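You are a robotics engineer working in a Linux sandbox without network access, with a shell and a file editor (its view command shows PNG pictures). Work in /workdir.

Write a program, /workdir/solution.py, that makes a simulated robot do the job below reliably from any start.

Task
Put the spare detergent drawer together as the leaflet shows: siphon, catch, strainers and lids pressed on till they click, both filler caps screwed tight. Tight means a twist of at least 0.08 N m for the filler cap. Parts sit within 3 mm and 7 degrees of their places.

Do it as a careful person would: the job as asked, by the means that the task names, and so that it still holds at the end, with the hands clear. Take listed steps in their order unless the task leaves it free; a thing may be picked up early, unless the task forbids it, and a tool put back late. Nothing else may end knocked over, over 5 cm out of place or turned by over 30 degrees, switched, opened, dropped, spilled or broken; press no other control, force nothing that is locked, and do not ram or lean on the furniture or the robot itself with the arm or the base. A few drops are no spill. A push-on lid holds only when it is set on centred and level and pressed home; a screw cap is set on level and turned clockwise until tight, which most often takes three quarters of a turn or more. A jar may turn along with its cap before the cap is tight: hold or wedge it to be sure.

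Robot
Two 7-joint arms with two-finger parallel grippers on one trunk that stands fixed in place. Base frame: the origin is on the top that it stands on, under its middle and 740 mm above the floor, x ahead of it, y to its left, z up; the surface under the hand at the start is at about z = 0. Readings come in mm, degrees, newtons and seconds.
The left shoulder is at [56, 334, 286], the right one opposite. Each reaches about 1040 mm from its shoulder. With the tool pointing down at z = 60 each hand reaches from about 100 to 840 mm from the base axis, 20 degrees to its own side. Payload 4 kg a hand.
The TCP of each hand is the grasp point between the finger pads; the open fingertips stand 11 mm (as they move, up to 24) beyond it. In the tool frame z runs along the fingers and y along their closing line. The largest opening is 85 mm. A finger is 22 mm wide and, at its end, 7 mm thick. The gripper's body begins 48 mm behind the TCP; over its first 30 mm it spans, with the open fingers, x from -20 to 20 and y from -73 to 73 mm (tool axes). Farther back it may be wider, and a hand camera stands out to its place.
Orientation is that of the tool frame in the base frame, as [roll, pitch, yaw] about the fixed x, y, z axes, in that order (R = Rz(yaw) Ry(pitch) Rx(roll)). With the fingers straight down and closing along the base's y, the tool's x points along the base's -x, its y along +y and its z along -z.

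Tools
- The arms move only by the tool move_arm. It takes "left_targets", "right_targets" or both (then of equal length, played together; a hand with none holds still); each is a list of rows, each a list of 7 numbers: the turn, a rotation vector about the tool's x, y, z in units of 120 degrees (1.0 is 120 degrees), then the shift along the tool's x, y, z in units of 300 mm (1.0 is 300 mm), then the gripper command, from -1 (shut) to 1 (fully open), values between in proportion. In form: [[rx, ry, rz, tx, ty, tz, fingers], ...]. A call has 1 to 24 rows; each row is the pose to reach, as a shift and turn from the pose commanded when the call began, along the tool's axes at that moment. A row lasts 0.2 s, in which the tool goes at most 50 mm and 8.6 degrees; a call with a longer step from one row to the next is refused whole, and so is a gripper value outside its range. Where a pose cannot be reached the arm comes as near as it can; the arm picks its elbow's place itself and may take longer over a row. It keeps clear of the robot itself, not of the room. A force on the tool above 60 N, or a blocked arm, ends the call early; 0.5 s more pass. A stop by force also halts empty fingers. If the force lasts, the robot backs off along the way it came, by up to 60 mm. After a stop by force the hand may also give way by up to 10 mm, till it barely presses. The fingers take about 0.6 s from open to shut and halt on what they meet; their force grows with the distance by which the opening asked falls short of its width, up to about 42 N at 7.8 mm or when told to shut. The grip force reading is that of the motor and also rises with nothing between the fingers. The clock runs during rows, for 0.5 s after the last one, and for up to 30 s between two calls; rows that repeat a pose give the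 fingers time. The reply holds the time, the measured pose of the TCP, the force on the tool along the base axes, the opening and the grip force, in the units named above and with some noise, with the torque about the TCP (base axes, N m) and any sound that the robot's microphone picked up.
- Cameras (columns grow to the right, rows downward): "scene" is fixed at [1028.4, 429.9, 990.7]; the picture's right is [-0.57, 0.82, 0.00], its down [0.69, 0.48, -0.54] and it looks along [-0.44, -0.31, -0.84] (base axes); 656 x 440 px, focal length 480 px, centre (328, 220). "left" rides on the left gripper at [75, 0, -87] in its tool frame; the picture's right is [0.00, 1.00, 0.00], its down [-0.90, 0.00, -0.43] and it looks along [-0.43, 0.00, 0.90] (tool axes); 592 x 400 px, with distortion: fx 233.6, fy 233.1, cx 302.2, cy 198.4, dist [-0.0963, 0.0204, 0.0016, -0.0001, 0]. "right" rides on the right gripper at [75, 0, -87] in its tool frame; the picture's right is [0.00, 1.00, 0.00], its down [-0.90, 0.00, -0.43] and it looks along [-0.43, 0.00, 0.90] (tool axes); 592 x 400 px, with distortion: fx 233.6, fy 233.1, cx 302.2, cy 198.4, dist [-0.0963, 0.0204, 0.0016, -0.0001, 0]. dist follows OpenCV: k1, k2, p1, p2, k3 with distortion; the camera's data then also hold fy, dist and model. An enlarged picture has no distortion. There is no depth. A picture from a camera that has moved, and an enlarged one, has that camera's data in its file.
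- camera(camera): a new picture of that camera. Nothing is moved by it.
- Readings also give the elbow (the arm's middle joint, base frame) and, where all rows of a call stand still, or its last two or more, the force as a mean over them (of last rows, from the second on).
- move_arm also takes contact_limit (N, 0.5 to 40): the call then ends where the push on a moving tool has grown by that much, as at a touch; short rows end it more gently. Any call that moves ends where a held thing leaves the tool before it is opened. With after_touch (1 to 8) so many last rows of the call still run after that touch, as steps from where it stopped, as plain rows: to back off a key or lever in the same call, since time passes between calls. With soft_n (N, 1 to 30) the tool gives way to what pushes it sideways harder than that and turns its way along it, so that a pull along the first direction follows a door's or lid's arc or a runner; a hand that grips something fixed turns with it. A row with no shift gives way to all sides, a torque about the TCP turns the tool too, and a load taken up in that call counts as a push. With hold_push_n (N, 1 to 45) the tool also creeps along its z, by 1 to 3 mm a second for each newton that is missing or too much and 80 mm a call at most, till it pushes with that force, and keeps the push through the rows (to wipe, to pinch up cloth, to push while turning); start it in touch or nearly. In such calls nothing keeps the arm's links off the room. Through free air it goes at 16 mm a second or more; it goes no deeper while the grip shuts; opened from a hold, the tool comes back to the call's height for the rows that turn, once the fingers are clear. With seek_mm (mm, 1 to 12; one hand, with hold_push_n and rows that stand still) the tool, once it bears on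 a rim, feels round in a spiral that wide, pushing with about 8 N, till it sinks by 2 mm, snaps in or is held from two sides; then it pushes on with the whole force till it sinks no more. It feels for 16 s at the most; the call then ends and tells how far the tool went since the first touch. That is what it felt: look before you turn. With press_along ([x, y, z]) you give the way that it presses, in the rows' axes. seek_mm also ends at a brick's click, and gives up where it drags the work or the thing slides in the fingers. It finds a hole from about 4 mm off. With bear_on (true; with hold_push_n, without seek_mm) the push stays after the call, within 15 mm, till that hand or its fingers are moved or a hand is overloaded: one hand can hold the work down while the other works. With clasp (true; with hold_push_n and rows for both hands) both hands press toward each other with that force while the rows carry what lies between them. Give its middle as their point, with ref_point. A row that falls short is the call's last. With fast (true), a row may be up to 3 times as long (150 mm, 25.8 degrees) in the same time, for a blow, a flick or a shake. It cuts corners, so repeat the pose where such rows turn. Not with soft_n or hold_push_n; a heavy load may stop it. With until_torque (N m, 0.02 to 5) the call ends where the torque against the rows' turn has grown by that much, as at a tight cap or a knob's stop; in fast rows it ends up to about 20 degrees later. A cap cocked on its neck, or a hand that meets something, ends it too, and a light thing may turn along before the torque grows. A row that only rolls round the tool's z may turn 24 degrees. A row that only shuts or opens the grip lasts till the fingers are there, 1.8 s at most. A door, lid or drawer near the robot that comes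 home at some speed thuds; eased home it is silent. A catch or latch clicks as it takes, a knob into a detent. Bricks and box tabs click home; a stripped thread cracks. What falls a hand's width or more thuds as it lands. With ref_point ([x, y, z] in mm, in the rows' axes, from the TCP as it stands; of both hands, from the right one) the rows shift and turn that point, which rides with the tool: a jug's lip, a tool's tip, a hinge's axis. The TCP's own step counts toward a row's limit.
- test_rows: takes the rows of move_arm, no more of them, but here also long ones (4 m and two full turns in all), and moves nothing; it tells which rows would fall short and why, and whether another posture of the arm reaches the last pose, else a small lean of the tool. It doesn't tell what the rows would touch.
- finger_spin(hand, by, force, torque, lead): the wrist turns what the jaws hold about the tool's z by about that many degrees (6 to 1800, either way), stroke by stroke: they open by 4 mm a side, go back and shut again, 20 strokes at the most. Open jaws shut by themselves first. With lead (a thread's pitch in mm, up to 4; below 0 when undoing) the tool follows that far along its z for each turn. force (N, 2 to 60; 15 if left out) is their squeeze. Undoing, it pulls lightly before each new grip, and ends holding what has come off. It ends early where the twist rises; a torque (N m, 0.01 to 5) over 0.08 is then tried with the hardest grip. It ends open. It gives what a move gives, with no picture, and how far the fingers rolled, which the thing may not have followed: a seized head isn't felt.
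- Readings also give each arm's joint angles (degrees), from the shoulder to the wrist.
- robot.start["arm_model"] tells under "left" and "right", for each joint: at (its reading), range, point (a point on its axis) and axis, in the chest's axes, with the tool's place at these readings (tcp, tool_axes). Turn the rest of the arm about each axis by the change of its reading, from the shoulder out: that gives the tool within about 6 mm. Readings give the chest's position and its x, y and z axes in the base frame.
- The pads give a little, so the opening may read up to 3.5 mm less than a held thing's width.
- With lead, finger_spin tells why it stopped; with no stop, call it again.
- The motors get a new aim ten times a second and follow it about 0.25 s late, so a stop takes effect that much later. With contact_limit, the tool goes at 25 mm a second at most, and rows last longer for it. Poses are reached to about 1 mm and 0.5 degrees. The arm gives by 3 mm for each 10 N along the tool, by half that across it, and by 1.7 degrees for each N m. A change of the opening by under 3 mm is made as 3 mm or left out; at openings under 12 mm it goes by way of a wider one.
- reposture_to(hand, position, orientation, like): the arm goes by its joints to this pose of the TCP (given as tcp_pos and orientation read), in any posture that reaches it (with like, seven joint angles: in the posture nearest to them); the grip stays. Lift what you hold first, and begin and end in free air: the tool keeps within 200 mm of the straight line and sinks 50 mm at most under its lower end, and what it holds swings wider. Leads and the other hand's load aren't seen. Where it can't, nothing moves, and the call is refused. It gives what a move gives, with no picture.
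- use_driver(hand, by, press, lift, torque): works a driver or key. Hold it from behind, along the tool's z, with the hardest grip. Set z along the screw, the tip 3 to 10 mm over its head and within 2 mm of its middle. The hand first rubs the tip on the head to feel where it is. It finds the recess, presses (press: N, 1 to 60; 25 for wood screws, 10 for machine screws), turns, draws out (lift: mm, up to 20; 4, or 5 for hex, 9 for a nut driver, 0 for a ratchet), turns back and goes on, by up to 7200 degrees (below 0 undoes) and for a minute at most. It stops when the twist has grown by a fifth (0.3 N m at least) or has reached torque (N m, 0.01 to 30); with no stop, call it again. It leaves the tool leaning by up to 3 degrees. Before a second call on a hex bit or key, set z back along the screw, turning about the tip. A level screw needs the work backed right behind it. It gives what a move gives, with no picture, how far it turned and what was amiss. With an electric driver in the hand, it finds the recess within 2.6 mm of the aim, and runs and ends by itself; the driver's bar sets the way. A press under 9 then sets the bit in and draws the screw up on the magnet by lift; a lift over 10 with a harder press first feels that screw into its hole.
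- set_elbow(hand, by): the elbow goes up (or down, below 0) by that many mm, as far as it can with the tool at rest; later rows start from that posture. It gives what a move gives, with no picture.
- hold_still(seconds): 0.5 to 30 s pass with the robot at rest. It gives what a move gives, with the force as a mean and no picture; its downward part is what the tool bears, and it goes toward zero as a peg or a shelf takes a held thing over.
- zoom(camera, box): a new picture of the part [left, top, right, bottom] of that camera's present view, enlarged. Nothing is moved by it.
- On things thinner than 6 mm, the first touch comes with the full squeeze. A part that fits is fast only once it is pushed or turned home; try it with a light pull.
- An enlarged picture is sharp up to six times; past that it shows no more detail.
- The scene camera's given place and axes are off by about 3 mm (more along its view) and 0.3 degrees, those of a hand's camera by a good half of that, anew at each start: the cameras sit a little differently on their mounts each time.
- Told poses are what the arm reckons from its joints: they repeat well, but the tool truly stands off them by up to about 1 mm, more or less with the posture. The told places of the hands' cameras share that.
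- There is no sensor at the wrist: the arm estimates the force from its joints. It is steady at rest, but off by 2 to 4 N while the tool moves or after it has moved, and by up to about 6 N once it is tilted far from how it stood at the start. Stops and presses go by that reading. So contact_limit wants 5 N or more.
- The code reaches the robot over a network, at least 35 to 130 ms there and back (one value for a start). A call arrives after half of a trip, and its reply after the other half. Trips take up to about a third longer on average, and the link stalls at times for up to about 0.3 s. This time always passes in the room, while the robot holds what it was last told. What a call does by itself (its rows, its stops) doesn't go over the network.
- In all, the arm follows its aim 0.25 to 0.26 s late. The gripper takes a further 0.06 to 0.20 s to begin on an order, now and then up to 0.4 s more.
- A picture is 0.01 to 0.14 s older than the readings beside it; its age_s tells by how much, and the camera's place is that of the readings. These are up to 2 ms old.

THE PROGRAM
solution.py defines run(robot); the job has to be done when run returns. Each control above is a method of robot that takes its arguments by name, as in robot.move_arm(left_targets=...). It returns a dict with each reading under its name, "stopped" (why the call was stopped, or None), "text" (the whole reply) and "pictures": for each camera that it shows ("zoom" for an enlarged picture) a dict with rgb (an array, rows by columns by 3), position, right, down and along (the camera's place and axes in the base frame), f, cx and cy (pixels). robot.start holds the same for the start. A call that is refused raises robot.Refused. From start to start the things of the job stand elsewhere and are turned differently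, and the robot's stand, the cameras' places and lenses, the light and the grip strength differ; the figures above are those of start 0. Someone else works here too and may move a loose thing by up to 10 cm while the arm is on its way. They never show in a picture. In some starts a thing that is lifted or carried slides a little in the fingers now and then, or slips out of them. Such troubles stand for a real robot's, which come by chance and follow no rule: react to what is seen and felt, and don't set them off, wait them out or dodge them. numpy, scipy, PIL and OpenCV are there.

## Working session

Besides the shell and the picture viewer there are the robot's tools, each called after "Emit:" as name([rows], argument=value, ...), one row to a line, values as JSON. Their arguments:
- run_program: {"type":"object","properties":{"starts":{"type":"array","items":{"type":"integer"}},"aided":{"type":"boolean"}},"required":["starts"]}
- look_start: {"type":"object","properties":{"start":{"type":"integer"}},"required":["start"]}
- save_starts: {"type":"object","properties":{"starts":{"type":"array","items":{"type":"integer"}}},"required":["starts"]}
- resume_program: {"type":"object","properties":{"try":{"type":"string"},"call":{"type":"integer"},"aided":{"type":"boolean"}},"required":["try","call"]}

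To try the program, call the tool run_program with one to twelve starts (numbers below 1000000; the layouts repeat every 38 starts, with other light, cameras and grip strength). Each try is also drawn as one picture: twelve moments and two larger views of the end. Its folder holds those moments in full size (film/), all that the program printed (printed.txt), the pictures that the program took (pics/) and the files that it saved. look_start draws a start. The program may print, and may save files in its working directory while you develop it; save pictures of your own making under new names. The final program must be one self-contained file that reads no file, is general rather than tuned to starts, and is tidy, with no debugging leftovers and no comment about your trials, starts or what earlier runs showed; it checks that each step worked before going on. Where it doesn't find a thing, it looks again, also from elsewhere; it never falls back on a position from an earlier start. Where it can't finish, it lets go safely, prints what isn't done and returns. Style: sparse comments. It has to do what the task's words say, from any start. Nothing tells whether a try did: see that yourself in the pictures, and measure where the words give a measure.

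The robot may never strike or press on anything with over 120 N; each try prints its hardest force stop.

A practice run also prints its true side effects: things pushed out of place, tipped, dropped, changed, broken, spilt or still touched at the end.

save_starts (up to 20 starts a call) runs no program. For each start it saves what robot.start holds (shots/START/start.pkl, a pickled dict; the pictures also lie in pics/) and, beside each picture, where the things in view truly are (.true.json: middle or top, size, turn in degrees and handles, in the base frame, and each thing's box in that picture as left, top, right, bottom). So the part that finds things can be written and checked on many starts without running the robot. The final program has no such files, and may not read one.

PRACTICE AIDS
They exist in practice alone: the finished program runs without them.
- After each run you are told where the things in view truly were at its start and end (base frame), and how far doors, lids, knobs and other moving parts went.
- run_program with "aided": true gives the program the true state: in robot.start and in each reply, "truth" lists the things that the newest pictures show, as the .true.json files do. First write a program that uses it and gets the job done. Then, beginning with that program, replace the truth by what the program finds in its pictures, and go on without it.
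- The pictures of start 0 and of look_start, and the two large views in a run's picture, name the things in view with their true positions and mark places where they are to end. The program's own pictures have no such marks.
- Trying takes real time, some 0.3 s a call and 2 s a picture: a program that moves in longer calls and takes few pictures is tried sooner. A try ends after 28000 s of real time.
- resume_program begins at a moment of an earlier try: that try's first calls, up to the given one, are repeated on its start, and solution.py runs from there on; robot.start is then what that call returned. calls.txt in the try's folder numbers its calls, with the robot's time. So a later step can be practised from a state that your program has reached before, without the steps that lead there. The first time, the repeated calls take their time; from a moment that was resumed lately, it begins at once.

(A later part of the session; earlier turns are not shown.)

Emit:
run_program(starts=[542,543,544,546,548,549,550,552,553,554,555,556])

```text
start 542: the program ran to its end; ended at 893 s after 673 calls; force stops 0; side effects: none; picture: runs/067_start542/film.png
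truly, at the start (base frame, mm): detergent drawer tray middle [271.0, 164.0, 23.0], turned 82.0 degrees; powder flap middle [461.0, 494.0, 32.0], turned -172.0 degrees; drawer front middle [314.0, -55.0, 37.0], turned -67.0 degrees; detergent tank middle [271.0, 313.0, 30.0], turned -91.0 degrees; softener tank middle [168.0, 7.0, 30.0], turned 89.0 degrees; siphon cap middle [416.0, -176.0, 11.0], turned 36.0 degrees; release catch middle [293.0, 472.0, 9.0], turned -120.0 degrees; strainer middle [411.0, 370.0, 9.0], turned 1.0 degrees; detergent tank lid middle [87.0, 458.0, 11.0], turned -117.0 degrees; filler cap middle [312.0, 572.0, 8.0], turned 26.0 degrees; strainer middle [413.0, -41.0, 9.0], turned 12.0 degrees; softener tank lid middle [106.0, -137.0, 11.0], turned 139.0 degrees; filler cap middle [462.0, 12.0, 8.0], turned 104.0 degrees; dish brush middle [598.0, 680.0, 20.0], turned -82.0 degrees; catch block middle [378.0, 480.0, 9.0], turned -90.0 degrees; leaflet middle [615.0, 170.0, 133.0], turned -88.0 degrees
truly, at the end (base frame, mm): detergent drawer tray middle [275.0, 176.0, 23.0], turned 77.0 degrees; powder flap middle [277.0, 175.0, 36.0], turned 77.0 degrees; drawer front middle [387.0, 151.0, 38.0], turned 77.0 degrees; detergent tank middle [255.0, 122.0, 34.0], turned -103.0 degrees; softener tank middle [305.0, 227.0, 34.0], turned 77.0 degrees; siphon cap middle [209.0, 249.0, 36.0], turned 100.0 degrees; release catch middle [180.0, 198.0, 45.0], turned -102.0 degrees; strainer middle [305.0, 227.0, 32.0], turned 151.0 degrees; detergent tank lid middle [255.0, 122.0, 69.0], turned 77.0 degrees; filler cap middle [305.0, 227.0, 78.0], turned 89.0 degrees; softener tank lid middle [305.0, 227.0, 69.0], turned -103.0 degrees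; filler cap middle [255.0, 122.0, 78.0], turned 1.0 degrees; leaflet middle [615.0, 170.0, 133.0], turned -88.0 degrees; catch block middle [378.0, 480.0, 9.0], turned -90.0 degrees; dish brush middle [598.0, 680.0, 20.0], turned -82.0 degrees
The drawer is put together.

start 543: the program ran to its end; ended at 944 s after 671 calls; force stops 0; side effects: none; picture: runs/067_start543/film.png
truly, at the start (base frame, mm): detergent drawer tray middle [263.0, -230.0, 23.0], turned -87.0 degrees; powder flap middle [369.0, -13.0, 32.0], turned 79.0 degrees; drawer front middle [425.0, -350.0, 37.0], turned -100.0 degrees; detergent tank middle [222.0, -76.0, 30.0], turned -94.0 degrees; softener tank middle [249.0, -445.0, 30.0], turned -101.0 degrees; siphon cap middle [516.0, -558.0, 11.0], turned 116.0 degrees; strainer middle [424.0, -37.0, 9.0], turned -47.0 degrees; detergent tank lid middle [211.0, 65.0, 11.0], turned 74.0 degrees; filler cap middle [460.0, 40.0, 8.0], turned 5.0 degrees; strainer middle [320.0, -366.0, 9.0], turned -55.0 degrees; softener tank lid middle [19.0, -495.0, 11.0], turned 150.0 degrees; filler cap middle [122.0, -630.0, 8.0], turned 109.0 degrees; catch block middle [378.0, 80.0, 9.0], turned -90.0 degrees; leaflet middle [592.0, -213.0, 133.0], turned -94.0 degrees; plastic cup middle [598.0, -870.0, 50.0], turned -90.0 degrees
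truly, at the end (base frame, mm): detergent drawer tray middle [272.0, -245.0, 23.0], turned -101.0 degrees; powder flap middle [270.0, -244.0, 36.0], turned 79.0 degrees; drawer front middle [159.0, -224.0, 38.0], turned -101.0 degrees; detergent tank middle [290.0, -191.0, 34.0], turned -101.0 degrees; softener tank middle [244.0, -297.0, 34.0], turned -101.0 degrees; siphon cap middle [341.0, -315.0, 36.0], turned 5.0 degrees; release catch middle [368.0, -263.0, 45.0], turned 79.0 degrees; strainer middle [290.0, -191.0, 32.0], turned 64.0 degrees; detergent tank lid middle [290.0, -191.0, 69.0], turned 79.0 degrees; filler cap middle [290.0, -191.0, 78.0], turned 157.0 degrees; strainer middle [244.0, -297.0, 32.0], turned -11.0 degrees; softener tank lid middle [244.0, -297.0, 69.0], turned -101.0 degrees; filler cap middle [244.0, -297.0, 78.0], turned 133.0 degrees; catch block middle [378.0, 80.0, 9.0], turned -90.0 degrees; leaflet middle [592.0, -213.0, 133.0], turned -94.0 degrees
The drawer is put together.

start 544: the program ran to its end; ended at 826 s after 656 calls; force stops 0; side effects: none; picture: runs/067_start544/film.png
truly, at the start (base frame, mm): detergent drawer tray middle [331.0, 112.0, 23.0], turned -93.0 degrees; powder flap middle [342.0, 340.0, 32.0], turned 63.0 degrees; drawer front middle [418.0, -116.0, 37.0], turned -79.0 degrees; detergent tank middle [275.0, 250.0, 30.0], turned -87.0 degrees; softener tank middle [172.0, -56.0, 30.0], turned 89.0 degrees; siphon cap middle [278.0, -266.0, 11.0], turned 150.0 degrees; release catch middle [249.0, 447.0, 9.0], turned -109.0 degrees; strainer middle [98.0, 152.0, 9.0], turned 152.0 degrees; detergent tank lid middle [427.0, 523.0, 11.0], turned 100.0 degrees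; filler cap middle [220.0, 541.0, 8.0], turned 30.0 degrees; strainer middle [325.0, -71.0, 9.0], turned 84.0 degrees; softener tank lid middle [271.0, -188.0, 11.0], turned 92.0 degrees; filler cap middle [119.0, -210.0, 8.0], turned -44.0 degrees; catch block middle [428.0, 430.0, 9.0], turned -90.0 degrees; leaflet middle [623.0, 126.0, 133.0], turned -76.0 degrees; dish brush middle [648.0, 630.0, 20.0], turned -82.0 degrees
truly, at the end (base frame, mm): detergent drawer tray middle [357.0, 117.0, 23.0], turned -101.0 degrees; powder flap middle [355.0, 117.0, 36.0], turned 78.0 degrees; drawer front middle [244.0, 140.0, 38.0], turned -101.0 degrees; detergent tank middle [375.0, 170.0, 34.0], turned -102.0 degrees; softener tank middle [328.0, 66.0, 34.0], turned 78.0 degrees; siphon cap middle [424.0, 46.0, 36.0], turned -12.0 degrees; release catch middle [452.0, 98.0, 45.0], turned 79.0 degrees; detergent tank lid middle [375.0, 170.0, 69.0], turned 79.0 degrees; filler cap middle [375.0, 170.0, 78.0], turned 124.0 degrees; softener tank lid middle [328.0, 66.0, 69.0], turned 78.0 degrees; filler cap middle [328.0, 66.0, 78.0], turned 154.0 degrees; catch block middle [428.0, 430.0, 9.0], turned -90.0 degrees; dish brush middle [648.0, 630.0, 20.0], turned -82.0 degrees; leaflet middle [623.0, 126.0, 133.0], turned -76.0 degrees
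The drawer is put together.

start 546: the program ran to its end; ended at 850 s after 649 calls; force stops 0; side effects: none; picture: runs/067_start546/film.png
truly, at the start (base frame, mm): detergent drawer tray middle [312.0, -32.0, 23.0], turned -91.0 degrees; powder flap middle [86.0, -34.0, 32.0], turned -174.0 degrees; drawer front middle [506.0, -402.0, 37.0], turned 82.0 degrees; detergent tank middle [320.0, 111.0, 30.0], turned -88.0 degrees; softener tank middle [225.0, -184.0, 30.0], turned 110.0 degrees; siphon cap middle [388.0, -185.0, 11.0], turned 144.0 degrees; release catch middle [259.0, 295.0, 9.0], turned 153.0 degrees; strainer middle [311.0, 375.0, 9.0], turned -78.0 degrees; detergent tank lid middle [276.0, 222.0, 11.0], turned -84.0 degrees; filler cap middle [590.0, 253.0, 8.0], turned 180.0 degrees; strainer middle [383.0, -253.0, 9.0], turned 93.0 degrees; softener tank lid middle [278.0, -330.0, 11.0], turned -107.0 degrees; filler cap middle [405.0, -456.0, 8.0], turned 69.0 degrees; leaflet middle [567.0, -63.0, 133.0], turned -92.0 degrees; catch block middle [428.0, 280.0, 9.0], turned -90.0 degrees; dish brush middle [648.0, 480.0, 20.0], turned -82.0 degrees
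truly, at the end (base frame, mm): detergent drawer tray middle [310.0, -36.0, 23.0], turned -102.0 degrees; powder flap middle [308.0, -36.0, 36.0], turned -102.0 degrees; drawer front middle [197.0, -12.0, 38.0], turned -102.0 degrees; detergent tank middle [329.0, 17.0, 34.0], turned -102.0 degrees; softener tank middle [281.0, -87.0, 34.0], turned 78.0 degrees; siphon cap middle [377.0, -107.0, 36.0], turned 168.0 degrees; release catch middle [405.0, -55.0, 45.0], turned 79.0 degrees; strainer middle [329.0, 17.0, 32.0], turned 169.0 degrees; detergent tank lid middle [329.0, 17.0, 69.0], turned -102.0 degrees; filler cap middle [329.0, 17.0, 78.0], turned -11.0 degrees; softener tank lid middle [281.0, -87.0, 69.0], turned 78.0 degrees; filler cap middle [281.0, -87.0, 78.0], turned -59.0 degrees; catch block middle [428.0, 280.0, 9.0], turned -90.0 degrees; leaflet middle [567.0, -63.0, 133.0], turned -92.0 degrees; dish brush middle [648.0, 480.0, 20.0], turned -82.0 degrees
The drawer is put together.

start 548: the program ran to its end; ended at 885 s after 651 calls; force stops 0; side effects: none; picture: runs/067_start548/film.png
truly, at the start (base frame, mm): detergent drawer tray middle [296.0, -173.0, 23.0], turned -87.0 degrees; powder flap middle [261.0, 140.0, 32.0], turned -27.0 degrees; drawer front middle [397.0, -555.0, 37.0], turned 13.0 degrees; detergent tank middle [316.0, -33.0, 30.0], turned 92.0 degrees; softener tank middle [326.0, -352.0, 30.0], turned -32.0 degrees; siphon cap middle [277.0, -472.0, 11.0], turned -137.0 degrees; release catch middle [629.0, 53.0, 9.0], turned 140.0 degrees; strainer middle [61.0, -177.0, 9.0], turned 87.0 degrees; detergent tank lid middle [352.0, 51.0, 11.0], turned -87.0 degrees; filler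 cap middle [220.0, 208.0, 8.0], turned 102.0 degrees; strainer middle [219.0, -402.0, 9.0], turned 32.0 degrees; filler cap middle [444.0, -355.0, 8.0], turned 129.0 degrees; leaflet middle [600.0, -253.0, 133.0], turned -86.0 degrees; catch block middle [428.0, 130.0, 9.0], turned -90.0 degrees; dish brush middle [648.0, 330.0, 20.0], turned -82.0 degrees
truly, at the end (base frame, mm): detergent drawer tray middle [301.0, -173.0, 23.0], turned -95.0 degrees; powder flap middle [299.0, -173.0, 36.0], turned -95.0 degrees; drawer front middle [186.0, -162.0, 38.0], turned -95.0 degrees; detergent tank middle [314.0, -117.0, 34.0], turned 84.0 degrees; softener tank middle [278.0, -227.0, 34.0], turned -96.0 degrees; siphon cap middle [375.0, -236.0, 36.0], turned -6.0 degrees; release catch middle [398.0, -182.0, 45.0], turned 84.0 degrees; detergent tank lid middle [314.0, -117.0, 69.0], turned -96.0 degrees; filler cap middle [314.0, -117.0, 78.0], turned -129.0 degrees; softener tank lid middle [278.0, -227.0, 69.0], turned -96.0 degrees; filler cap middle [278.0, -227.0, 78.0], turned -12.0 degrees; catch block middle [428.0, 130.0, 9.0], turned -90.0 degrees; leaflet middle [600.0, -253.0, 133.0], turned -86.0 degrees
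The drawer is put together.

start 549: the program ran to its end; ended at 852 s after 656 calls; force stops 0; side effects: none; picture: runs/067_start549/film.png
truly, at the start (base frame, mm): detergent drawer tray middle [416.0, 171.0, 23.0], turned -129.0 degrees; powder flap middle [361.0, 578.0, 32.0], turned 139.0 degrees; drawer front middle [225.0, -100.0, 37.0], turned 55.0 degrees; detergent tank middle [336.0, 451.0, 30.0], turned 59.0 degrees; softener tank middle [246.0, 128.0, 30.0], turned -130.0 degrees; siphon cap middle [168.0, 10.0, 11.0], turned -29.0 degrees; release catch middle [516.0, 391.0, 9.0], turned 0.0 degrees; strainer middle [554.0, 604.0, 9.0], turned 41.0 degrees; detergent tank lid middle [607.0, 514.0, 11.0], turned -12.0 degrees; filler cap middle [549.0, 239.0, 8.0], turned -57.0 degrees; strainer middle [76.0, 187.0, 9.0], turned -45.0 degrees; softener tank lid middle [122.0, 80.0, 11.0], turned -38.0 degrees; filler cap middle [131.0, -45.0, 8.0], turned 89.0 degrees; leaflet middle [557.0, -37.0, 133.0], turned -135.0 degrees; catch block middle [677.0, 355.0, 9.0], turned -135.0 degrees
truly, at the end (base frame, mm): detergent drawer tray middle [425.0, 167.0, 23.0], turned -138.0 degrees; powder flap middle [424.0, 168.0, 36.0], turned 42.0 degrees; drawer front middle [348.0, 252.0, 38.0], turned -138.0 degrees; detergent tank middle [472.0, 199.0, 34.0], turned 42.0 degrees; softener tank middle [372.0, 142.0, 34.0], turned -138.0 degrees; siphon cap middle [437.0, 69.0, 36.0], turned 148.0 degrees; release catch middle [490.0, 95.0, 45.0], turned 42.0 degrees; strainer middle [472.0, 199.0, 32.0], turned 52.0 degrees; detergent tank lid middle [472.0, 199.0, 69.0], turned -138.0 degrees; filler cap middle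 [472.0, 199.0, 78.0], turned 120.0 degrees; softener tank lid middle [372.0, 142.0, 69.0], turned -138.0 degrees; filler cap middle [372.0, 142.0, 78.0], turned -64.0 degrees; leaflet middle [557.0, -37.0, 133.0], turned -135.0 degrees; catch block middle [677.0, 355.0, 9.0], turned -135.0 degrees
The drawer is put together.

start 550: the program ran to its end; ended at 984 s after 742 calls; force stops 0; side effects: none; picture: runs/067_start550/film.png
truly, at the start (base frame, mm): detergent drawer tray middle [386.0, -166.0, 23.0], turned 106.0 degrees; powder flap middle [170.0, -101.0, 32.0], turned -156.0 degrees; drawer front middle [423.0, -390.0, 37.0], turned -90.0 degrees; detergent tank middle [314.0, 14.0, 30.0], turned 72.0 degrees; softener tank middle [311.0, -350.0, 30.0], turned -90.0 degrees; release catch middle [164.0, 75.0, 9.0], turned 74.0 degrees; strainer middle [473.0, 61.0, 9.0], turned -70.0 degrees; detergent tank lid middle [355.0, 263.0, 11.0], turned -79.0 degrees; filler cap middle [66.0, 145.0, 8.0], turned -94.0 degrees; strainer middle [221.0, -218.0, 9.0], turned 95.0 degrees; softener tank lid middle [290.0, -483.0, 11.0], turned -46.0 degrees; filler cap middle [492.0, -428.0, 8.0], turned -6.0 degrees; leaflet middle [627.0, -193.0, 133.0], turned -90.0 degrees; catch block middle [428.0, 130.0, 9.0], turned -90.0 degrees; dish brush middle [648.0, 330.0, 20.0], turned -82.0 degrees
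truly, at the end (base frame, mm): detergent drawer tray middle [390.0, -159.0, 23.0], turned 105.0 degrees; powder flap middle [392.0, -158.0, 36.0], turned -75.0 degrees; drawer front middle [502.0, -131.0, 38.0], turned 105.0 degrees; detergent tank middle [397.0, -216.0, 34.0], turned 104.0 degrees; softener tank middle [394.0, -100.0, 34.0], turned -76.0 degrees; siphon cap middle [299.0, -125.0, 36.0], turned 15.0 degrees; release catch middle [297.0, -184.0, 45.0], turned -75.0 degrees; strainer middle [394.0, -100.0, 32.0], turned 98.0 degrees; detergent tank lid middle [397.0, -216.0, 69.0], turned -76.0 degrees; filler cap middle [394.0, -100.0, 78.0], turned -4.0 degrees; softener tank lid middle [394.0, -100.0, 69.0], turned 104.0 degrees; filler cap middle [397.0, -216.0, 78.0], turned -155.0 degrees; leaflet middle [633.0, -193.0, 133.0], turned -90.0 degrees; catch block middle [428.0, 130.0, 9.0], turned -90.0 degrees
The drawer is put together.

start 552: the program ran to its end; ended at 969 s after 727 calls; force stops 0; side effects: none; picture: runs/067_start552/film.png
truly, at the start (base frame, mm): detergent drawer tray middle [375.0, 23.0, 23.0], turned -88.0 degrees; powder flap middle [475.0, 204.0, 32.0], turned -118.0 degrees; drawer front middle [428.0, -191.0, 37.0], turned -89.0 degrees; detergent tank middle [127.0, 12.0, 30.0], turned 27.0 degrees; softener tank middle [177.0, -219.0, 30.0], turned 7.0 degrees; siphon cap middle [291.0, -106.0, 11.0], turned 26.0 degrees; release catch middle [514.0, 304.0, 9.0], turned 74.0 degrees; strainer middle [216.0, 283.0, 9.0], turned 6.0 degrees; detergent tank lid middle [299.0, 188.0, 11.0], turned -105.0 degrees; filler cap middle [329.0, 413.0, 8.0], turned -171.0 degrees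; strainer middle [418.0, -333.0, 9.0], turned 32.0 degrees; softener tank lid middle [297.0, -256.0, 11.0], turned 171.0 degrees; filler cap middle [381.0, -433.0, 8.0], turned 52.0 degrees; catch block middle [428.0, 330.0, 9.0], turned -90.0 degrees; leaflet middle [651.0, -3.0, 133.0], turned -96.0 degrees; dish brush middle [648.0, 530.0, 20.0], turned -82.0 degrees
truly, at the end (base frame, mm): detergent drawer tray middle [363.0, 17.0, 23.0], turned -96.0 degrees; powder flap middle [361.0, 17.0, 36.0], turned -96.0 degrees; drawer front middle [248.0, 30.0, 38.0], turned -96.0 degrees; detergent tank middle [376.0, 72.0, 34.0], turned 83.0 degrees; softener tank middle [338.0, -37.0, 34.0], turned -97.0 degrees; siphon cap middle [436.0, -47.0, 36.0], turned -99.0 degrees; release catch middle [459.0, 7.0, 45.0], turned 84.0 degrees; detergent tank lid middle [376.0, 72.0, 69.0], turned -96.0 degrees; filler cap middle [376.0, 72.0, 78.0], turned -104.0 degrees; softener tank lid middle [338.0, -37.0, 69.0], turned -97.0 degrees; filler cap middle [338.0, -37.0, 78.0], turned -59.0 degrees; leaflet middle [651.0, -3.0, 133.0], turned -96.0 degrees; catch block middle [428.0, 330.0, 9.0], turned -90.0 degrees; dish brush middle [648.0, 530.0, 20.0], turned -82.0 degrees
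The drawer is put together.

start 553: the program ran to its end; ended at 890 s after 665 calls; force stops 0; side effects: none; picture: runs/067_start553/film.png
truly, at the start (base frame, mm): detergent drawer tray middle [274.0, -19.0, 23.0], turned -1.0 degrees; powder flap middle [451.0, 144.0, 32.0], turned 41.0 degrees; drawer front middle [433.0, -92.0, 37.0], turned 105.0 degrees; detergent tank middle [194.0, 169.0, 30.0], turned 78.0 degrees; softener tank middle [271.0, -229.0, 30.0], turned 22.0 degrees; siphon cap middle [324.0, -408.0, 11.0], turned 110.0 degrees; release catch middle [422.0, 44.0, 9.0], turned 175.0 degrees; strainer middle [443.0, 273.0, 9.0], turned -154.0 degrees; detergent tank lid middle [268.0, 259.0, 11.0], turned 87.0 degrees; filler cap middle [192.0, 344.0, 8.0], turned -110.0 degrees; strainer middle [412.0, -272.0, 9.0], turned 120.0 degrees; softener tank lid middle [70.0, -169.0, 11.0], turned -24.0 degrees; filler cap middle [235.0, -400.0, 8.0], turned -35.0 degrees; leaflet middle [629.0, -42.0, 133.0], turned -83.0 degrees; catch block middle [428.0, 330.0, 9.0], turned -90.0 degrees
truly, at the end (base frame, mm): detergent drawer tray middle [264.0, -18.0, 23.0], turned -6.0 degrees; powder flap middle [264.0, -21.0, 36.0], turned -6.0 degrees; drawer front middle [251.0, -133.0, 38.0], turned -6.0 degrees; detergent tank middle [209.0, -5.0, 34.0], turned -6.0 degrees; softener tank middle [318.0, -42.0, 34.0], turned -7.0 degrees; siphon cap middle [328.0, 55.0, 36.0], turned 84.0 degrees; release catch middle [274.0, 78.0, 45.0], turned 174.0 degrees; strainer middle [209.0, -5.0, 32.0], turned -171.0 degrees; detergent tank lid middle [209.0, -5.0, 69.0], turned -6.0 degrees; filler cap middle [209.0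, -5.0, 78.0], turned 64.0 degrees; strainer middle [318.0, -42.0, 32.0], turned -7.0 degrees; softener tank lid middle [318.0, -42.0, 69.0], turned -7.0 degrees; filler cap middle [318.0, -42.0, 78.0], turned 95.0 degrees; leaflet middle [629.0, -42.0, 133.0], turned -83.0 degrees
The drawer is put together.

start 554: the program ran to its end; ended at 821 s after 616 calls; force stops 0; side effects: none; picture: runs/067_start554/film.png
truly, at the start (base frame, mm): detergent drawer tray middle [325.0, 0.0, 23.0], turned -90.0 degrees; powder flap middle [567.0, 311.0, 32.0], turned -133.0 degrees; drawer front middle [430.0, -283.0, 37.0], turned 69.0 degrees; detergent tank middle [340.0, 144.0, 30.0], turned -93.0 degrees; softener tank middle [370.0, -137.0, 30.0], turned 100.0 degrees; siphon cap middle [240.0, -363.0, 11.0], turned 154.0 degrees; release catch middle [266.0, 350.0, 9.0], turned 96.0 degrees; strainer middle [481.0, 51.0, 9.0], turned 169.0 degrees; detergent tank lid middle [252.0, 229.0, 11.0], turned 92.0 degrees; filler cap middle [407.0, 265.0, 8.0], turned 31.0 degrees; strainer middle [495.0, -122.0, 9.0], turned -53.0 degrees; softener tank lid middle [202.0, -255.0, 11.0], turned -75.0 degrees; filler cap middle [226.0, -451.0, 8.0], turned -166.0 degrees; leaflet middle [636.0, -37.0, 133.0], turned -91.0 degrees; catch block middle [428.0, 330.0, 9.0], turned -90.0 degrees; dish brush middle [648.0, 530.0, 20.0], turned -82.0 degrees
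truly, at the end (base frame, mm): detergent drawer tray middle [337.0, 3.0, 23.0], turned -98.0 degrees; powder flap middle [334.0, 3.0, 36.0], turned -98.0 degrees; drawer front middle [223.0, 19.0, 38.0], turned -98.0 degrees; detergent tank middle [352.0, 58.0, 34.0], turned -98.0 degrees; softener tank middle [311.0, -50.0, 34.0], turned 81.0 degrees; siphon cap middle [408.0, -64.0, 36.0], turned 172.0 degrees; release catch middle [433.0, -10.0, 45.0], turned 82.0 degrees; strainer middle [352.0, 58.0, 32.0], turned 97.0 degrees; detergent tank lid middle [352.0, 58.0, 69.0], turned 82.0 degrees; filler cap middle [352.0, 58.0, 78.0], turned 157.0 degrees; strainer middle [311.0, -50.0, 32.0], turned -99.0 degrees; softener tank lid middle [311.0, -50.0, 69.0], turned -99.0 degrees; filler cap middle [311.0, -50.0, 78.0], turned -7.0 degrees; catch block middle [428.0, 330.0, 9.0], turned -90.0 degrees; dish brush middle [648.0, 530.0, 20.0], turned -82.0 degrees; leaflet middle [636.0, -37.0, 133.0], turned -91.0 degrees
The drawer is put together.

start 555: the program ran to its end; ended at 862 s after 648 calls; force stops 0; side effects: none; picture: runs/067_start555/film.png
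truly, at the start (base frame, mm): detergent drawer tray middle [339.0, 96.0, 23.0], turned -86.0 degrees; powder flap middle [308.0, 469.0, 32.0], turned 105.0 degrees; drawer front middle [426.0, -153.0, 37.0], turned -92.0 degrees; detergent tank middle [294.0, 268.0, 30.0], turned -88.0 degrees; softener tank middle [313.0, -38.0, 30.0], turned -92.0 degrees; release catch middle [361.0, 539.0, 9.0], turned 103.0 degrees; strainer middle [501.0, 151.0, 9.0], turned -92.0 degrees; detergent tank lid middle [365.0, 353.0, 11.0], turned -93.0 degrees; filler cap middle [439.0, 254.0, 8.0], turned -130.0 degrees; strainer middle [151.0, -83.0, 9.0], turned 173.0 degrees; softener tank lid middle [232.0, -230.0, 11.0], turned 164.0 degrees; filler cap middle [328.0, -129.0, 8.0], turned -131.0 degrees; catch block middle [428.0, 430.0, 9.0], turned -90.0 degrees; dish brush middle [648.0, 630.0, 20.0], turned -82.0 degrees; leaflet middle [644.0, 20.0, 133.0], turned -95.0 degrees
truly, at the end (base frame, mm): detergent drawer tray middle [344.0, 100.0, 23.0], turned -95.0 degrees; powder flap middle [342.0, 100.0, 36.0], turned 85.0 degrees; drawer front middle [229.0, 111.0, 38.0], turned -95.0 degrees; detergent tank middle [358.0, 155.0, 34.0], turned -96.0 degrees; softener tank middle [321.0, 45.0, 34.0], turned -96.0 degrees; siphon cap middle [419.0, 36.0, 36.0], turned 174.0 degrees; release catch middle [441.0, 91.0, 45.0], turned 85.0 degrees; strainer middle [358.0, 155.0, 32.0], turned 158.0 degrees; detergent tank lid middle [358.0, 155.0, 69.0], turned -96.0 degrees; filler cap middle [358.0, 155.0, 78.0], turned 29.0 degrees; softener tank lid middle [321.0, 45.0, 69.0], turned -96.0 degrees; filler cap middle [321.0, 45.0, 78.0], turned 88.0 degrees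; catch block middle [428.0, 430.0, 9.0], turned -90.0 degrees; leaflet middle [644.0, 20.0, 133.0], turned -95.0 degrees; dish brush middle [648.0, 630.0, 20.0], turned -82.0 degrees
The drawer is put together.

start 556: the program ran to its end; ended at 875 s after 652 calls; force stops 0; side effects: none; picture: runs/067_start556/film.png
truly, at the start (base frame, mm): detergent drawer tray middle [308.0, 10.0, 23.0], turned -92.0 degrees; powder flap middle [189.0, 370.0, 32.0], turned 176.0 degrees; drawer front middle [423.0, -190.0, 37.0], turned -90.0 degrees; detergent tank middle [262.0, 151.0, 30.0], turned -90.0 degrees; softener tank middle [222.0, -124.0, 30.0], turned -89.0 degrees; siphon cap middle [106.0, -75.0, 11.0], turned -177.0 degrees; release catch middle [512.0, 20.0, 9.0], turned -81.0 degrees; strainer middle [125.0, 260.0, 9.0], turned -179.0 degrees; detergent tank lid middle [289.0, 273.0, 11.0], turned 95.0 degrees; filler cap middle [492.0, 332.0, 8.0], turned -132.0 degrees; strainer middle [496.0, -80.0, 9.0], turned 66.0 degrees; softener tank lid middle [293.0, -222.0, 11.0], turned -79.0 degrees; filler cap middle [265.0, -351.0, 8.0], turned 127.0 degrees; catch block middle [428.0, 330.0, 9.0], turned -90.0 degrees; leaflet middle [674.0, 27.0, 133.0], turned -90.0 degrees
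truly, at the end (base frame, mm): detergent drawer tray middle [297.0, 11.0, 23.0], turned -102.0 degrees; powder flap middle [296.0, 11.0, 36.0], turned 78.0 degrees; drawer front middle [185.0, 36.0, 38.0], turned -102.0 degrees; detergent tank middle [317.0, 64.0, 34.0], turned -102.0 degrees; softener tank middle [268.0, -40.0, 34.0], turned -103.0 degrees; siphon cap middle [364.0, -61.0, 36.0], turned -102.0 degrees; release catch middle [392.0, -10.0, 45.0], turned 78.0 degrees; detergent tank lid middle [317.0, 64.0, 69.0], turned 78.0 degrees; filler cap middle [317.0, 64.0, 78.0], turned -26.0 degrees; strainer middle [268.0, -40.0, 32.0], turned -88.0 degrees; softener tank lid middle [268.0, -40.0, 69.0], turned -103.0 degrees; filler cap middle [268.0, -40.0, 78.0], turned -21.0 degrees; leaflet middle [674.0, 27.0, 133.0], turned -90.0 degrees; catch block middle [428.0, 330.0, 9.0], turned -90.0 degrees; dish brush middle [648.0, 530.0, 20.0], turned -82.0 degrees
The drawer is put together.
```

```bash
cd /workdir; ./trb 067 | cut -c1-200; python3 /tmp/caps.py 067 | tail -20
```

```text
== 067_start542  893.1 cpu 88.1954
 509.0 detergent lid does not go into its place
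== 067_start543  943.6 cpu 103.615
== 067_start544  825.9 cpu 93.6567
 376.4 strainer softener tank is the other way round
 386.2 strainer softener tank is the other way round
== 067_start546  849.8 cpu 109.702
 482.0 softener lid has slipped from the left hand
== 067_start548  885.1 cpu 95.5366
== 067_start549  852.2 cpu 111.086
 755.5 drawer front has slipped from the left hand
== 067_start550  984.3 cpu 143.706
 343.1 strainer detergent tank has slipped from the left hand
== 067_start552  968.5 cpu 93.5124
 578.5 detergent lid does not go into its place
 946.4 drawer front sticks on its way in
== 067_start553  889.9 cpu 91.3337
== 067_start554  821.2 cpu 85.5313
== 067_start555  862.2 cpu 109.019
== 067_start556  874.9 cpu 107.569
067_start542  | 180/3 180/3 142T/4 t....... 1T/2 t... | 144T/3 t....... 180/2 144T/3 t....... 1T/2 t.....
067_start543  | 180/3 180/3 135T/3 t....... 1T/2 t... | 180/3 180/3 153T/4 t....... 1T/2 t...
067_start544  | 180/2 180/2 142T/4 t....... 1T/2 t.... | 180/2 180/3 136T/3 t....... 1T/2 t...
067_start546  | 180/2 180/3 145T/4 t....... 1T/2 t... | 180/2 180/3 145T/4 t....... 1T/2 t...
067_start548  | 180/2 180/3 142T/4 t....... 1T/2 t.... | 180/3 180/3 147T/4 t....... 1T/2 t...
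067_start549  | 180/2 180/3 148T/4 t....... 2T/2 t.... | 180/3 180/3 148T/4 t....... 1T/2 t..
067_start550  | 180/2 180/2 145T/3 t....... 1T/2 t.... | 180/3 180/3 144T/4 t....... 1T/2 t.....
067_start552  | 180/2 180/3 135T/3 t....... 1T/2 t... | 180/3 180/3 136T/3 t....... 1T/2 t....
067_start553  | 180/3 180/3 147T/4 t....... 2T/2 t..... | 180/2 180/3 147T/4 t....... 2T/2 t.....
067_start554  | 180/3 180/3 135T/3 t....... 1T/2 t.... | 180/2 180/3 148T/4 t....... 1T/2 t...
067_start555  | 180/3 180/3 136T/3 t....... 1T/2 t....... 1T/2 t.... | 180/2 180/3 153T/4 t....... 1T/2 t...
067_start556  | 180/2 180/2 144T/3 t....... 2T/2 t.... | 180/3 180/3 145T/4 t....... 2T/2 t...
```

```bash
cd /workdir && f(){ awk -v a=$2 -v b=$3 '$1>=a && $1<=b' runs/067_start$1/log.txt | sed 's/ of the [a-z]* [a-z]*//g; s/  */ /g' | cut -c1-150 | head -$4; echo; }; f 542 440 540 45; f 552 490 610 45; f 552 915 970 30
```

```text
 448.7 fit115 check_load detergent lid s=0.56 n=1.27 d=[0.1 1.6 0.1] r=[0.5 0. 0.2]
 448.7 fit116 check_load detergent lid s=0.58 n=1.27 d=[0.1 1. 0.6] r=[0.2 0.2 0.4]
 448.7 fit117 check_drawer s=0.72 n=1.67 d=[-0.4 2. -0.2] r=[-0. 0. -0.1]
 448.7 fit118 check_drawer detergent tank s=0.80 n=0.44 d=[0. 0.3 -0. ] r=[0. -0. -0.]
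 452.1 #388 cont=18 off [ 0.2 0.5 14.7] F [ 0.8 -0.8 -0.3] M [0.22, 0.06, 0.07] o 24.0
 452.1 fit119 check_load detergent lid s=0.56 n=1.27 d=[0.1 0.9 0.1] r=[1.1 -0.1 0.1]
 452.1 fit120 check_load detergent lid s=0.57 n=1.27 d=[-0. 0.3 0.5] r=[1. 0. 0.2]
 452.1 fit121 check_drawer s=0.70 n=1.63 d=[-0.1 -0.1 -0.6] r=[0. -0. 0.1]
 452.1 fit122 check_drawer detergent tank s=0.87 n=0.37 d=[0. 0.2 -0. ] r=[0. -0. -0.]
 454.0 #392 cont=18 off [0.2 0.3 9.2] F [ 2.1 -1.4 0.9] M [0.27, 0.28, 0.08] o 24.0
 456.1 #393 cont=6 off [-1.7 0.3 4.1] F [ 1. -3. 1.9] M [0.15, 0.18, 0.1] o 24.0
 458.7 #395 cont=6 off [ 0.5 -0.6 4.9] F [ 0.3 -0.1 6.4] M [0.18, 0.14, 0.03] o 24.0
 462.2 #398 cont=6 off [-0.2 0.6 4.9] F [ 0.2 -2.2 3. ] M [0.28, 0.04, 0.14] o 24.0
 464.9 #400 cont=6 off [0.4 0.3 5.2] F [ 1.6 -2.2 2.2] M [0.36, 0.17, 0.19] o 24.0
 467.7 #402 cont=6 off [-1. -0.4 4.6] F [ 1.2 -1.1 3.1] M [0.18, 0.23, 0.17] o 24.0
 470.4 #404 cont=6 off [1.7 0.5 5.1] F [ 1.3 -2.7 2. ] M [0.34, 0.27, 0.1] o 24.0
 473.1 #406 cont=6 off [ 0.1 -1. 4.8] F [ 0.1 -2. 2.1] M [0.21, 0.12, 0.06] o 24.0
 476.0 #408 cont=6 off [-0.2 0.8 4.6] F [-0.6 -1.1 2.6] M [0.15, 0.0, 0.02] o 24.0
 478.7 #410 cont=6 off [ 2.3 -0.2 5.2] F [ 0.1 -0.9 0.8] M [0.2, 0.01, 0.02] o 24.0
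 481.3 #412 cont=6 off [-0.5 1.7 4.4] F [ 1.2 -0.9 5.7] M [0.0, 0.09, 0.01] o 24.0
 484.6 #415 cont=6 off [-2. -0.9 4.5] F [ 1. -0.7 3.8] M [0.21, 0.18, 0.06] o 24.0
 487.2 #417 cont=6 off [1.2 1.2 4.9] F [ 1.5 -1.2 1.8] M [0.23, 0.11, 0.08] o 24.0
 489.9 #419 cont=6 off [ 1.6 -1. 5.3] F [-0.9 -1.6 3.5] M [0.13, -0.12, -0.02] o 24.0
 492.7 #421 cont=6 off [-1.8 0.6 4.6] F [0.5 0.1 3.7] M [0.07, -0.06, 0.02] o 24.0
 495.2 #423 cont=6 off [-0.6 -0.9 4.2] F [-2.2 -0.3 6.3] M [0.2, -0.19, -0.09] o 24.0
 498.6 #426 cont=6 off [-0.4 -2.2 4.5] F [-0.3 -1.5 4.2] M [0.34, 0.02, 0.11] o 24.0
 501.2 #428 cont=6 off [-2.7 -0.6 4.7] F [ 0.7 -0.9 1.4] M [0.3, -0.07, 0.07] o 24.0
 503.8 #430 cont=6 off [0.6 0. 5.3] F [ 0.7 -1.7 1.9] M [0.24, 0.03, 0.0] o 24.0
 506.5 #432 cont=6 off [ 1.5 -1.5 5.2] F [ 1.1 -1.7 3.3] M [0.15, 0.13, 0.02] o 24.0
 509.0 #434 cont=6 off [-0.9 -1.8 4.4] F [-1.2 -1.3 5.7] M [0.33, -0.04, -0.11] o 24.0
 509.0 TROUBLE the detergent lid does not go into its place
 509.0 #434 recover detergent lid
 511.2 #436 insert detergent lid
 512.1 fit123 check_load detergent lid s=0.43 n=1.27 d=[0. 0.1 -0. ] r=[1. -0.2 -0. ]
 512.1 fit124 check_load detergent lid s=0.57 n=1.08 d=[0.1 1.5 0.8] r=[7.2 -0.7 0.1]
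 512.1 fit125 check_drawer s=0.73 n=1.64 d=[1.5 1.7 -0. ] r=[-0. 0. 0.3]
 512.1 fit126 check_drawer detergent tank s=0.76 n=0.44 d=[-0.1 0.3 -0. ] r=[0. -0. 0.1]
 515.5 #442 cont=18 off [-0.4 0.3 15.2] F [ 1.9 -0.7 0.9] M [0.08, 0.26, 0.15] o 24.0
 515.5 fit127 check_load detergent lid s=0.51 n=1.08 d=[-0.1 -0.3 -0. ] r=[0.8 -0.1 0.1]
 515.5 fit128 check_load detergent lid s=0.54 n=1.08 d=[-0. -0. -0.3] r=[1.1 -0.1 0.2]
 515.5 fit129 check_drawer s=0.69 n=1.74 d=[-0.1 -0.6 -0.3] r=[0.2 -0.1 0.2]
 515.5 fit130 check_drawer detergent tank s=0.90 n=0.37 d=[0.2 0.7 0. ] r=[-0. -0. -0.2]
 517.7 #446 cont=18 off [-0.5 0.5 8.7] F [-1. -0.6 -0.6] M [0.09, -0.12, 0.04] o 24.0
 519.5 #447 cont=6 off [-0.8 0.5 3.3] F [-0.8 -3.4 2.2] M [0.43, -0.06, 0.1] o 24.0
 520.7 #448 cont=8 off [-0.9 0.6 3.3] F [-1.4 -3.3 1.9] M [0.51, -0.17, 0.01] o 24.0

 490.6 fit111 check_drawer s=0.67 n=2.98 d=[0. 0.2 -0.2] r=[0. -0. 0.]
 490.6 fit112 check_drawer softener tank s=0.83 n=0.92 d=[-0.2 -0.9 0. ] r=[0. 0. 0.]
 490.6 #398 take detergent lid cost 7 right
 490.6 #398 make_way left
 501.3 scan right detergent l:+0.69 d=[0.7 0.5 0. ] a=0
 507.6 fit113 low s=0.60 w=0.53 d=[-0.1 0.6 0.2]
 513.3 fit114 check_load detergent lid s=0.57 n=0.84 d=[0.1 0.1 -0.1] r=[0.2 -0.5 0.1]
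 513.3 fit115 check_load detergent lid s=0.64 n=0.84 d=[-0. -0.3 -1. ] r=[-0.2 -0.1 -0. ]
 513.3 #415 insert detergent lid
 516.3 fit116 check_load detergent lid s=0.52 n=0.84 d=[-0. 0.2 -0.1] r=[-0.1 0.2 -0.2]
 516.3 fit117 check_load detergent lid s=0.59 n=0.84 d=[0.1 -0.2 -1. ] r=[-0.4 -0.2 -0. ]
 516.3 fit118 check_drawer s=0.71 n=2.03 d=[1.8 1.5 0.1] r=[-0. -0. 0.1]
 516.3 fit119 check_drawer detergent tank s=0.82 n=0.41 d=[0.1 -0.1 0. ] r=[0. 0. -0.1]
 520.8 #421 cont=18 off [-0.5 0.4 15.7] F [-0.2 1.5 0.8] M [-0.56, -0.2, -0.17] o 24.0
 520.8 fit120 check_load detergent lid s=0.51 n=0.84 d=[0. 0.4 -0.1] r=[0.1 0.1 -0.1]
 520.8 fit121 check_load detergent lid s=0.58 n=0.84 d=[0.1 -0.1 -0.9] r=[-0.4 -0.2 0. ]
 520.8 fit122 check_drawer s=0.77 n=1.85 d=[0.8 0.3 -0.2] r=[-0.3 -0. 0. ]
 520.8 fit123 check_drawer detergent tank s=0.69 n=0.38 d=[-0.1 0.2 -0. ] r=[-0. -0. 0.1]
 523.2 #425 cont=18 off [ 0.2 -0.1 8.6] F [0.3 0.7 0.8] M [-0.38, -0.16, -0.07] o 24.0
 525.0 #426 cont=6 off [-0.2 0.2 4.5] F [0.3 0.4 3.5] M [-0.35, -0.04, -0.14] o 24.0
 527.3 #428 cont=6 off [ 0.4 -0.5 4.1] F [0.6 0.1 2.9] M [-0.32, 0.06, -0.06] o 24.0
 530.2 #430 cont=6 off [0.3 0.7 4.3] F [ 0.1 -0.1 1.8] M [-0.15, 0.01, -0.06] o 24.0
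 532.8 #432 cont=6 off [-0.8 0.2 4.1] F [-0.9 -0.5 4.6] M [-0.11, -0.07, -0.02] o 24.0
 535.2 #434 cont=6 off [-0.5 -0.8 4. ] F [-1.1 1.1 4.5] M [-0.11, -0.12, -0.08] o 24.0
 538.1 #436 cont=6 off [1.4 0.4 4.1] F [-0.7 1. 4. ] M [-0.09, -0.21, -0.09] o 24.0
 541.1 #438 cont=6 off [ 1.6 -0.6 4.1] F [-0.2 0.5 1.7] M [-0.12, -0.13, -0.16] o 24.0
 543.7 #440 cont=6 off [-0.2 0.4 6.7] F [-0.6 0.6 1.3] M [-0.33, -0.16, -0.1] o 24.0
 546.1 #442 cont=6 off [-2.9 -0.3 8.8] F [-0.9 0. 1.7] M [-0.12, -0.18, -0.17] o 24.0
 548.7 #444 cont=6 off [0.2 0.6 4.1] F [-2.2 -0.2 4.3] M [-0.3, -0.17, -0.05] o 24.0
 552.2 #447 cont=6 off [0.4 1.4 4. ] F [-1.3 0.3 3.8] M [-0.2, -0.19, -0.02] o 24.0
 555.0 #449 cont=6 off [-0.3 -2.1 4. ] F [0.1 1.4 3.1] M [-0.06, -0.2, -0.11] o 24.0
 558.6 #452 cont=6 off [-2. 1.5 4.3] F [-0.1 0.7 2.8] M [-0.39, -0.22, -0.1] o 24.0
 561.1 #454 cont=6 off [ 0.3 -1.7 4.1] F [0.1 2.1 3.4] M [-0.2, -0.1, -0.11] o 24.0
 564.1 #456 cont=6 off [-1.7 -0.2 4.3] F [0.4 1.2 2.4] M [-0.18, -0.07, -0.15] o 24.0
 566.7 #458 cont=6 off [-1.7 0.5 4.1] F [ 0.2 -0.3 3.8] M [-0.16, 0.02, -0.15] o 24.0
 570.2 #460 cont=6 off [3.5 0.4 4.2] F [ 0. -1. 1.4] M [-0.14, 0.01, -0.18] o 24.0
 572.9 #462 cont=6 off [ 0.8 -1.4 4.2] F [ 0.3 -2.1 1.6] M [0.13, -0.11, -0.14] o 24.0
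 576.1 #464 cont=6 off [-1.9 -0.7 7. ] F [-0.1 -1.4 0.4] M [-0.03, -0.01, -0.2] o 24.0
 578.5 #466 cont=6 off [1.3 1.5 8.8] F [-0.3 -0.1 0.9] M [-0.11, -0.17, -0.19] o 24.0
 578.5 TROUBLE the detergent lid does not go into its place
 578.5 #466 recover detergent lid
 580.8 #468 insert detergent lid
 582.0 fit124 check_load detergent lid s=0.51 n=0.84 d=[-0. 0.3 -0.1] r=[0.1 0.2 -0.2]
 582.0 fit125 check_load detergent lid s=0.58 n=0.84 d=[0.1 -0.2 -1. ] r=[-0.2 -0.2 -0. ]
 582.0 fit126 check_drawer s=0.75 n=2.02 d=[-0.2 0.1 -0.2] r=[-0.4 -0. 0.2]

 916.0 fit194 low s=0.80 w=0.70 d=[ 0.2 -0.6 0. ]
 921.4 fit195 check_load drawer front s=0.71 n=0.44 d=[-0.1 -0.3 -0. ] r=[0.3 -0.1 -0. ]
 921.4 fit196 check_load drawer front s=0.61 n=0.49 d=[0.5 -0. -4.3] r=[-0.4 -2.1 0.3]
 921.4 #682 insert drawer front
 926.4 fit197 check_load drawer front s=0.69 n=0.44 d=[-0.1 -0.6 -0. ] r=[0.1 -0.1 0.1]
 926.4 fit198 check_load drawer front s=0.69 n=0.44 d=[-0.2 -0.5 -0.4] r=[0.3 -0.1 0.1]
 926.4 fit199 check_drawer s=0.75 n=2.17 d=[0.1 0. 0.2] r=[-0. -0. 0.1]
 930.8 #689 cont=18 off [ 1.1 0.2 54.3] F [-0.4 0.7 0.3] M [-0.14, -0.05, -0.05] o 12.0
 930.8 fit200 check_load drawer front s=0.73 n=0.44 d=[-0.2 -0.5 -0. ] r=[-0.1 -0. 0.1]
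 930.8 fit201 check_load drawer front s=0.72 n=0.45 d=[-0.2 -0.4 -0.4] r=[0.1 -0. 0.1]
 930.8 fit202 check_drawer s=0.75 n=1.94 d=[-0.1 -0.6 0.2] r=[0. -0. 0.]
 932.7 #693 cont=18 off [ 0.5 -4.1 55. ] F [ 0.3 1.3 -0.5] M [-0.18, -0.03, -0.18] o 12.0
 934.6 #694 cont=18 off [-0.3 -2.7 27. ] F [-0.5 -0.6 8.1] M [-0.1, -0.12, -0.09] o 12.0
 935.4 #695 cont=18 off [-0.5 -2.9 26.9] F [-0.7 -1.8 16.7] M [-0.32, -0.26, -0.28] o 12.0
 936.2 #696 cont=18 off [-0.7 -3.2 27. ] F [-5.5 -1.6 25.8] M [-0.41, -0.17, -0.37] o 12.0
 937.0 #697 cont=18 off [-2. -1.1 26.7] F [-6.8 -2.2 33.5] M [-0.3, -0.22, -0.29] o 12.0
 938.4 #698 cont=6 off [-2.3 -1. 26.8] F [-0.5 0.4 1.7] M [0.01, -0.19, -0.26] o 12.0
 941.2 #701 cont=6 off [ 1.2 0.4 17. ] F [-1.5 -0.1 0.7] M [-0.06, -0.11, 0.08] o 12.0
 942.8 #702 cont=8 off [1.1 0.3 6. ] F [-1.3 -0.4 1.7] M [-0.1, -0.16, 0.03] o 12.0
 944.8 #703 hold=12 off [0. 0.8 5.7] F [-1.6 -2.5 11.3] M [0.06, -0.23, -0.08] o 12.0
 946.4 #704 hold=1 off [0.8 0.5 6. ] F [-0.7 0. 0.1] M [-0.11, -0.21, -0.06] o 12.0
 946.4 TROUBLE the drawer front sticks on its way in
 946.4 #704 recover drawer front
 949.2 #706 insert drawer front
 950.1 fit203 check_load drawer front s=0.50 n=0.44 d=[0.2 -1.1 -0. ] r=[0.8 -0.4 0.2]
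 950.1 fit204 check_load drawer front s=0.59 n=0.48 d=[0.6 0.3 -6.2] r=[2.9 -2.2 0.4]
 950.1 fit205 check_drawer s=0.75 n=2.19 d=[0.3 0.1 0.2] r=[-0. -0. 0.1]
 954.1 #712 cont=18 off [ 0.4 0.3 56.8] F [-0.2 1.1 0. ] M [-0.36, -0.01, 0.01] o 12.0
 954.1 fit206 check_load drawer front s=0.67 n=0.49 d=[0.3 0.1 -0. ] r=[0.1 -0.3 -0.2]
 954.1 fit207 check_load drawer front s=0.71 n=0.49 d=[0.5 0.4 -0.3] r=[1.6 -0.6 -0.5]
```

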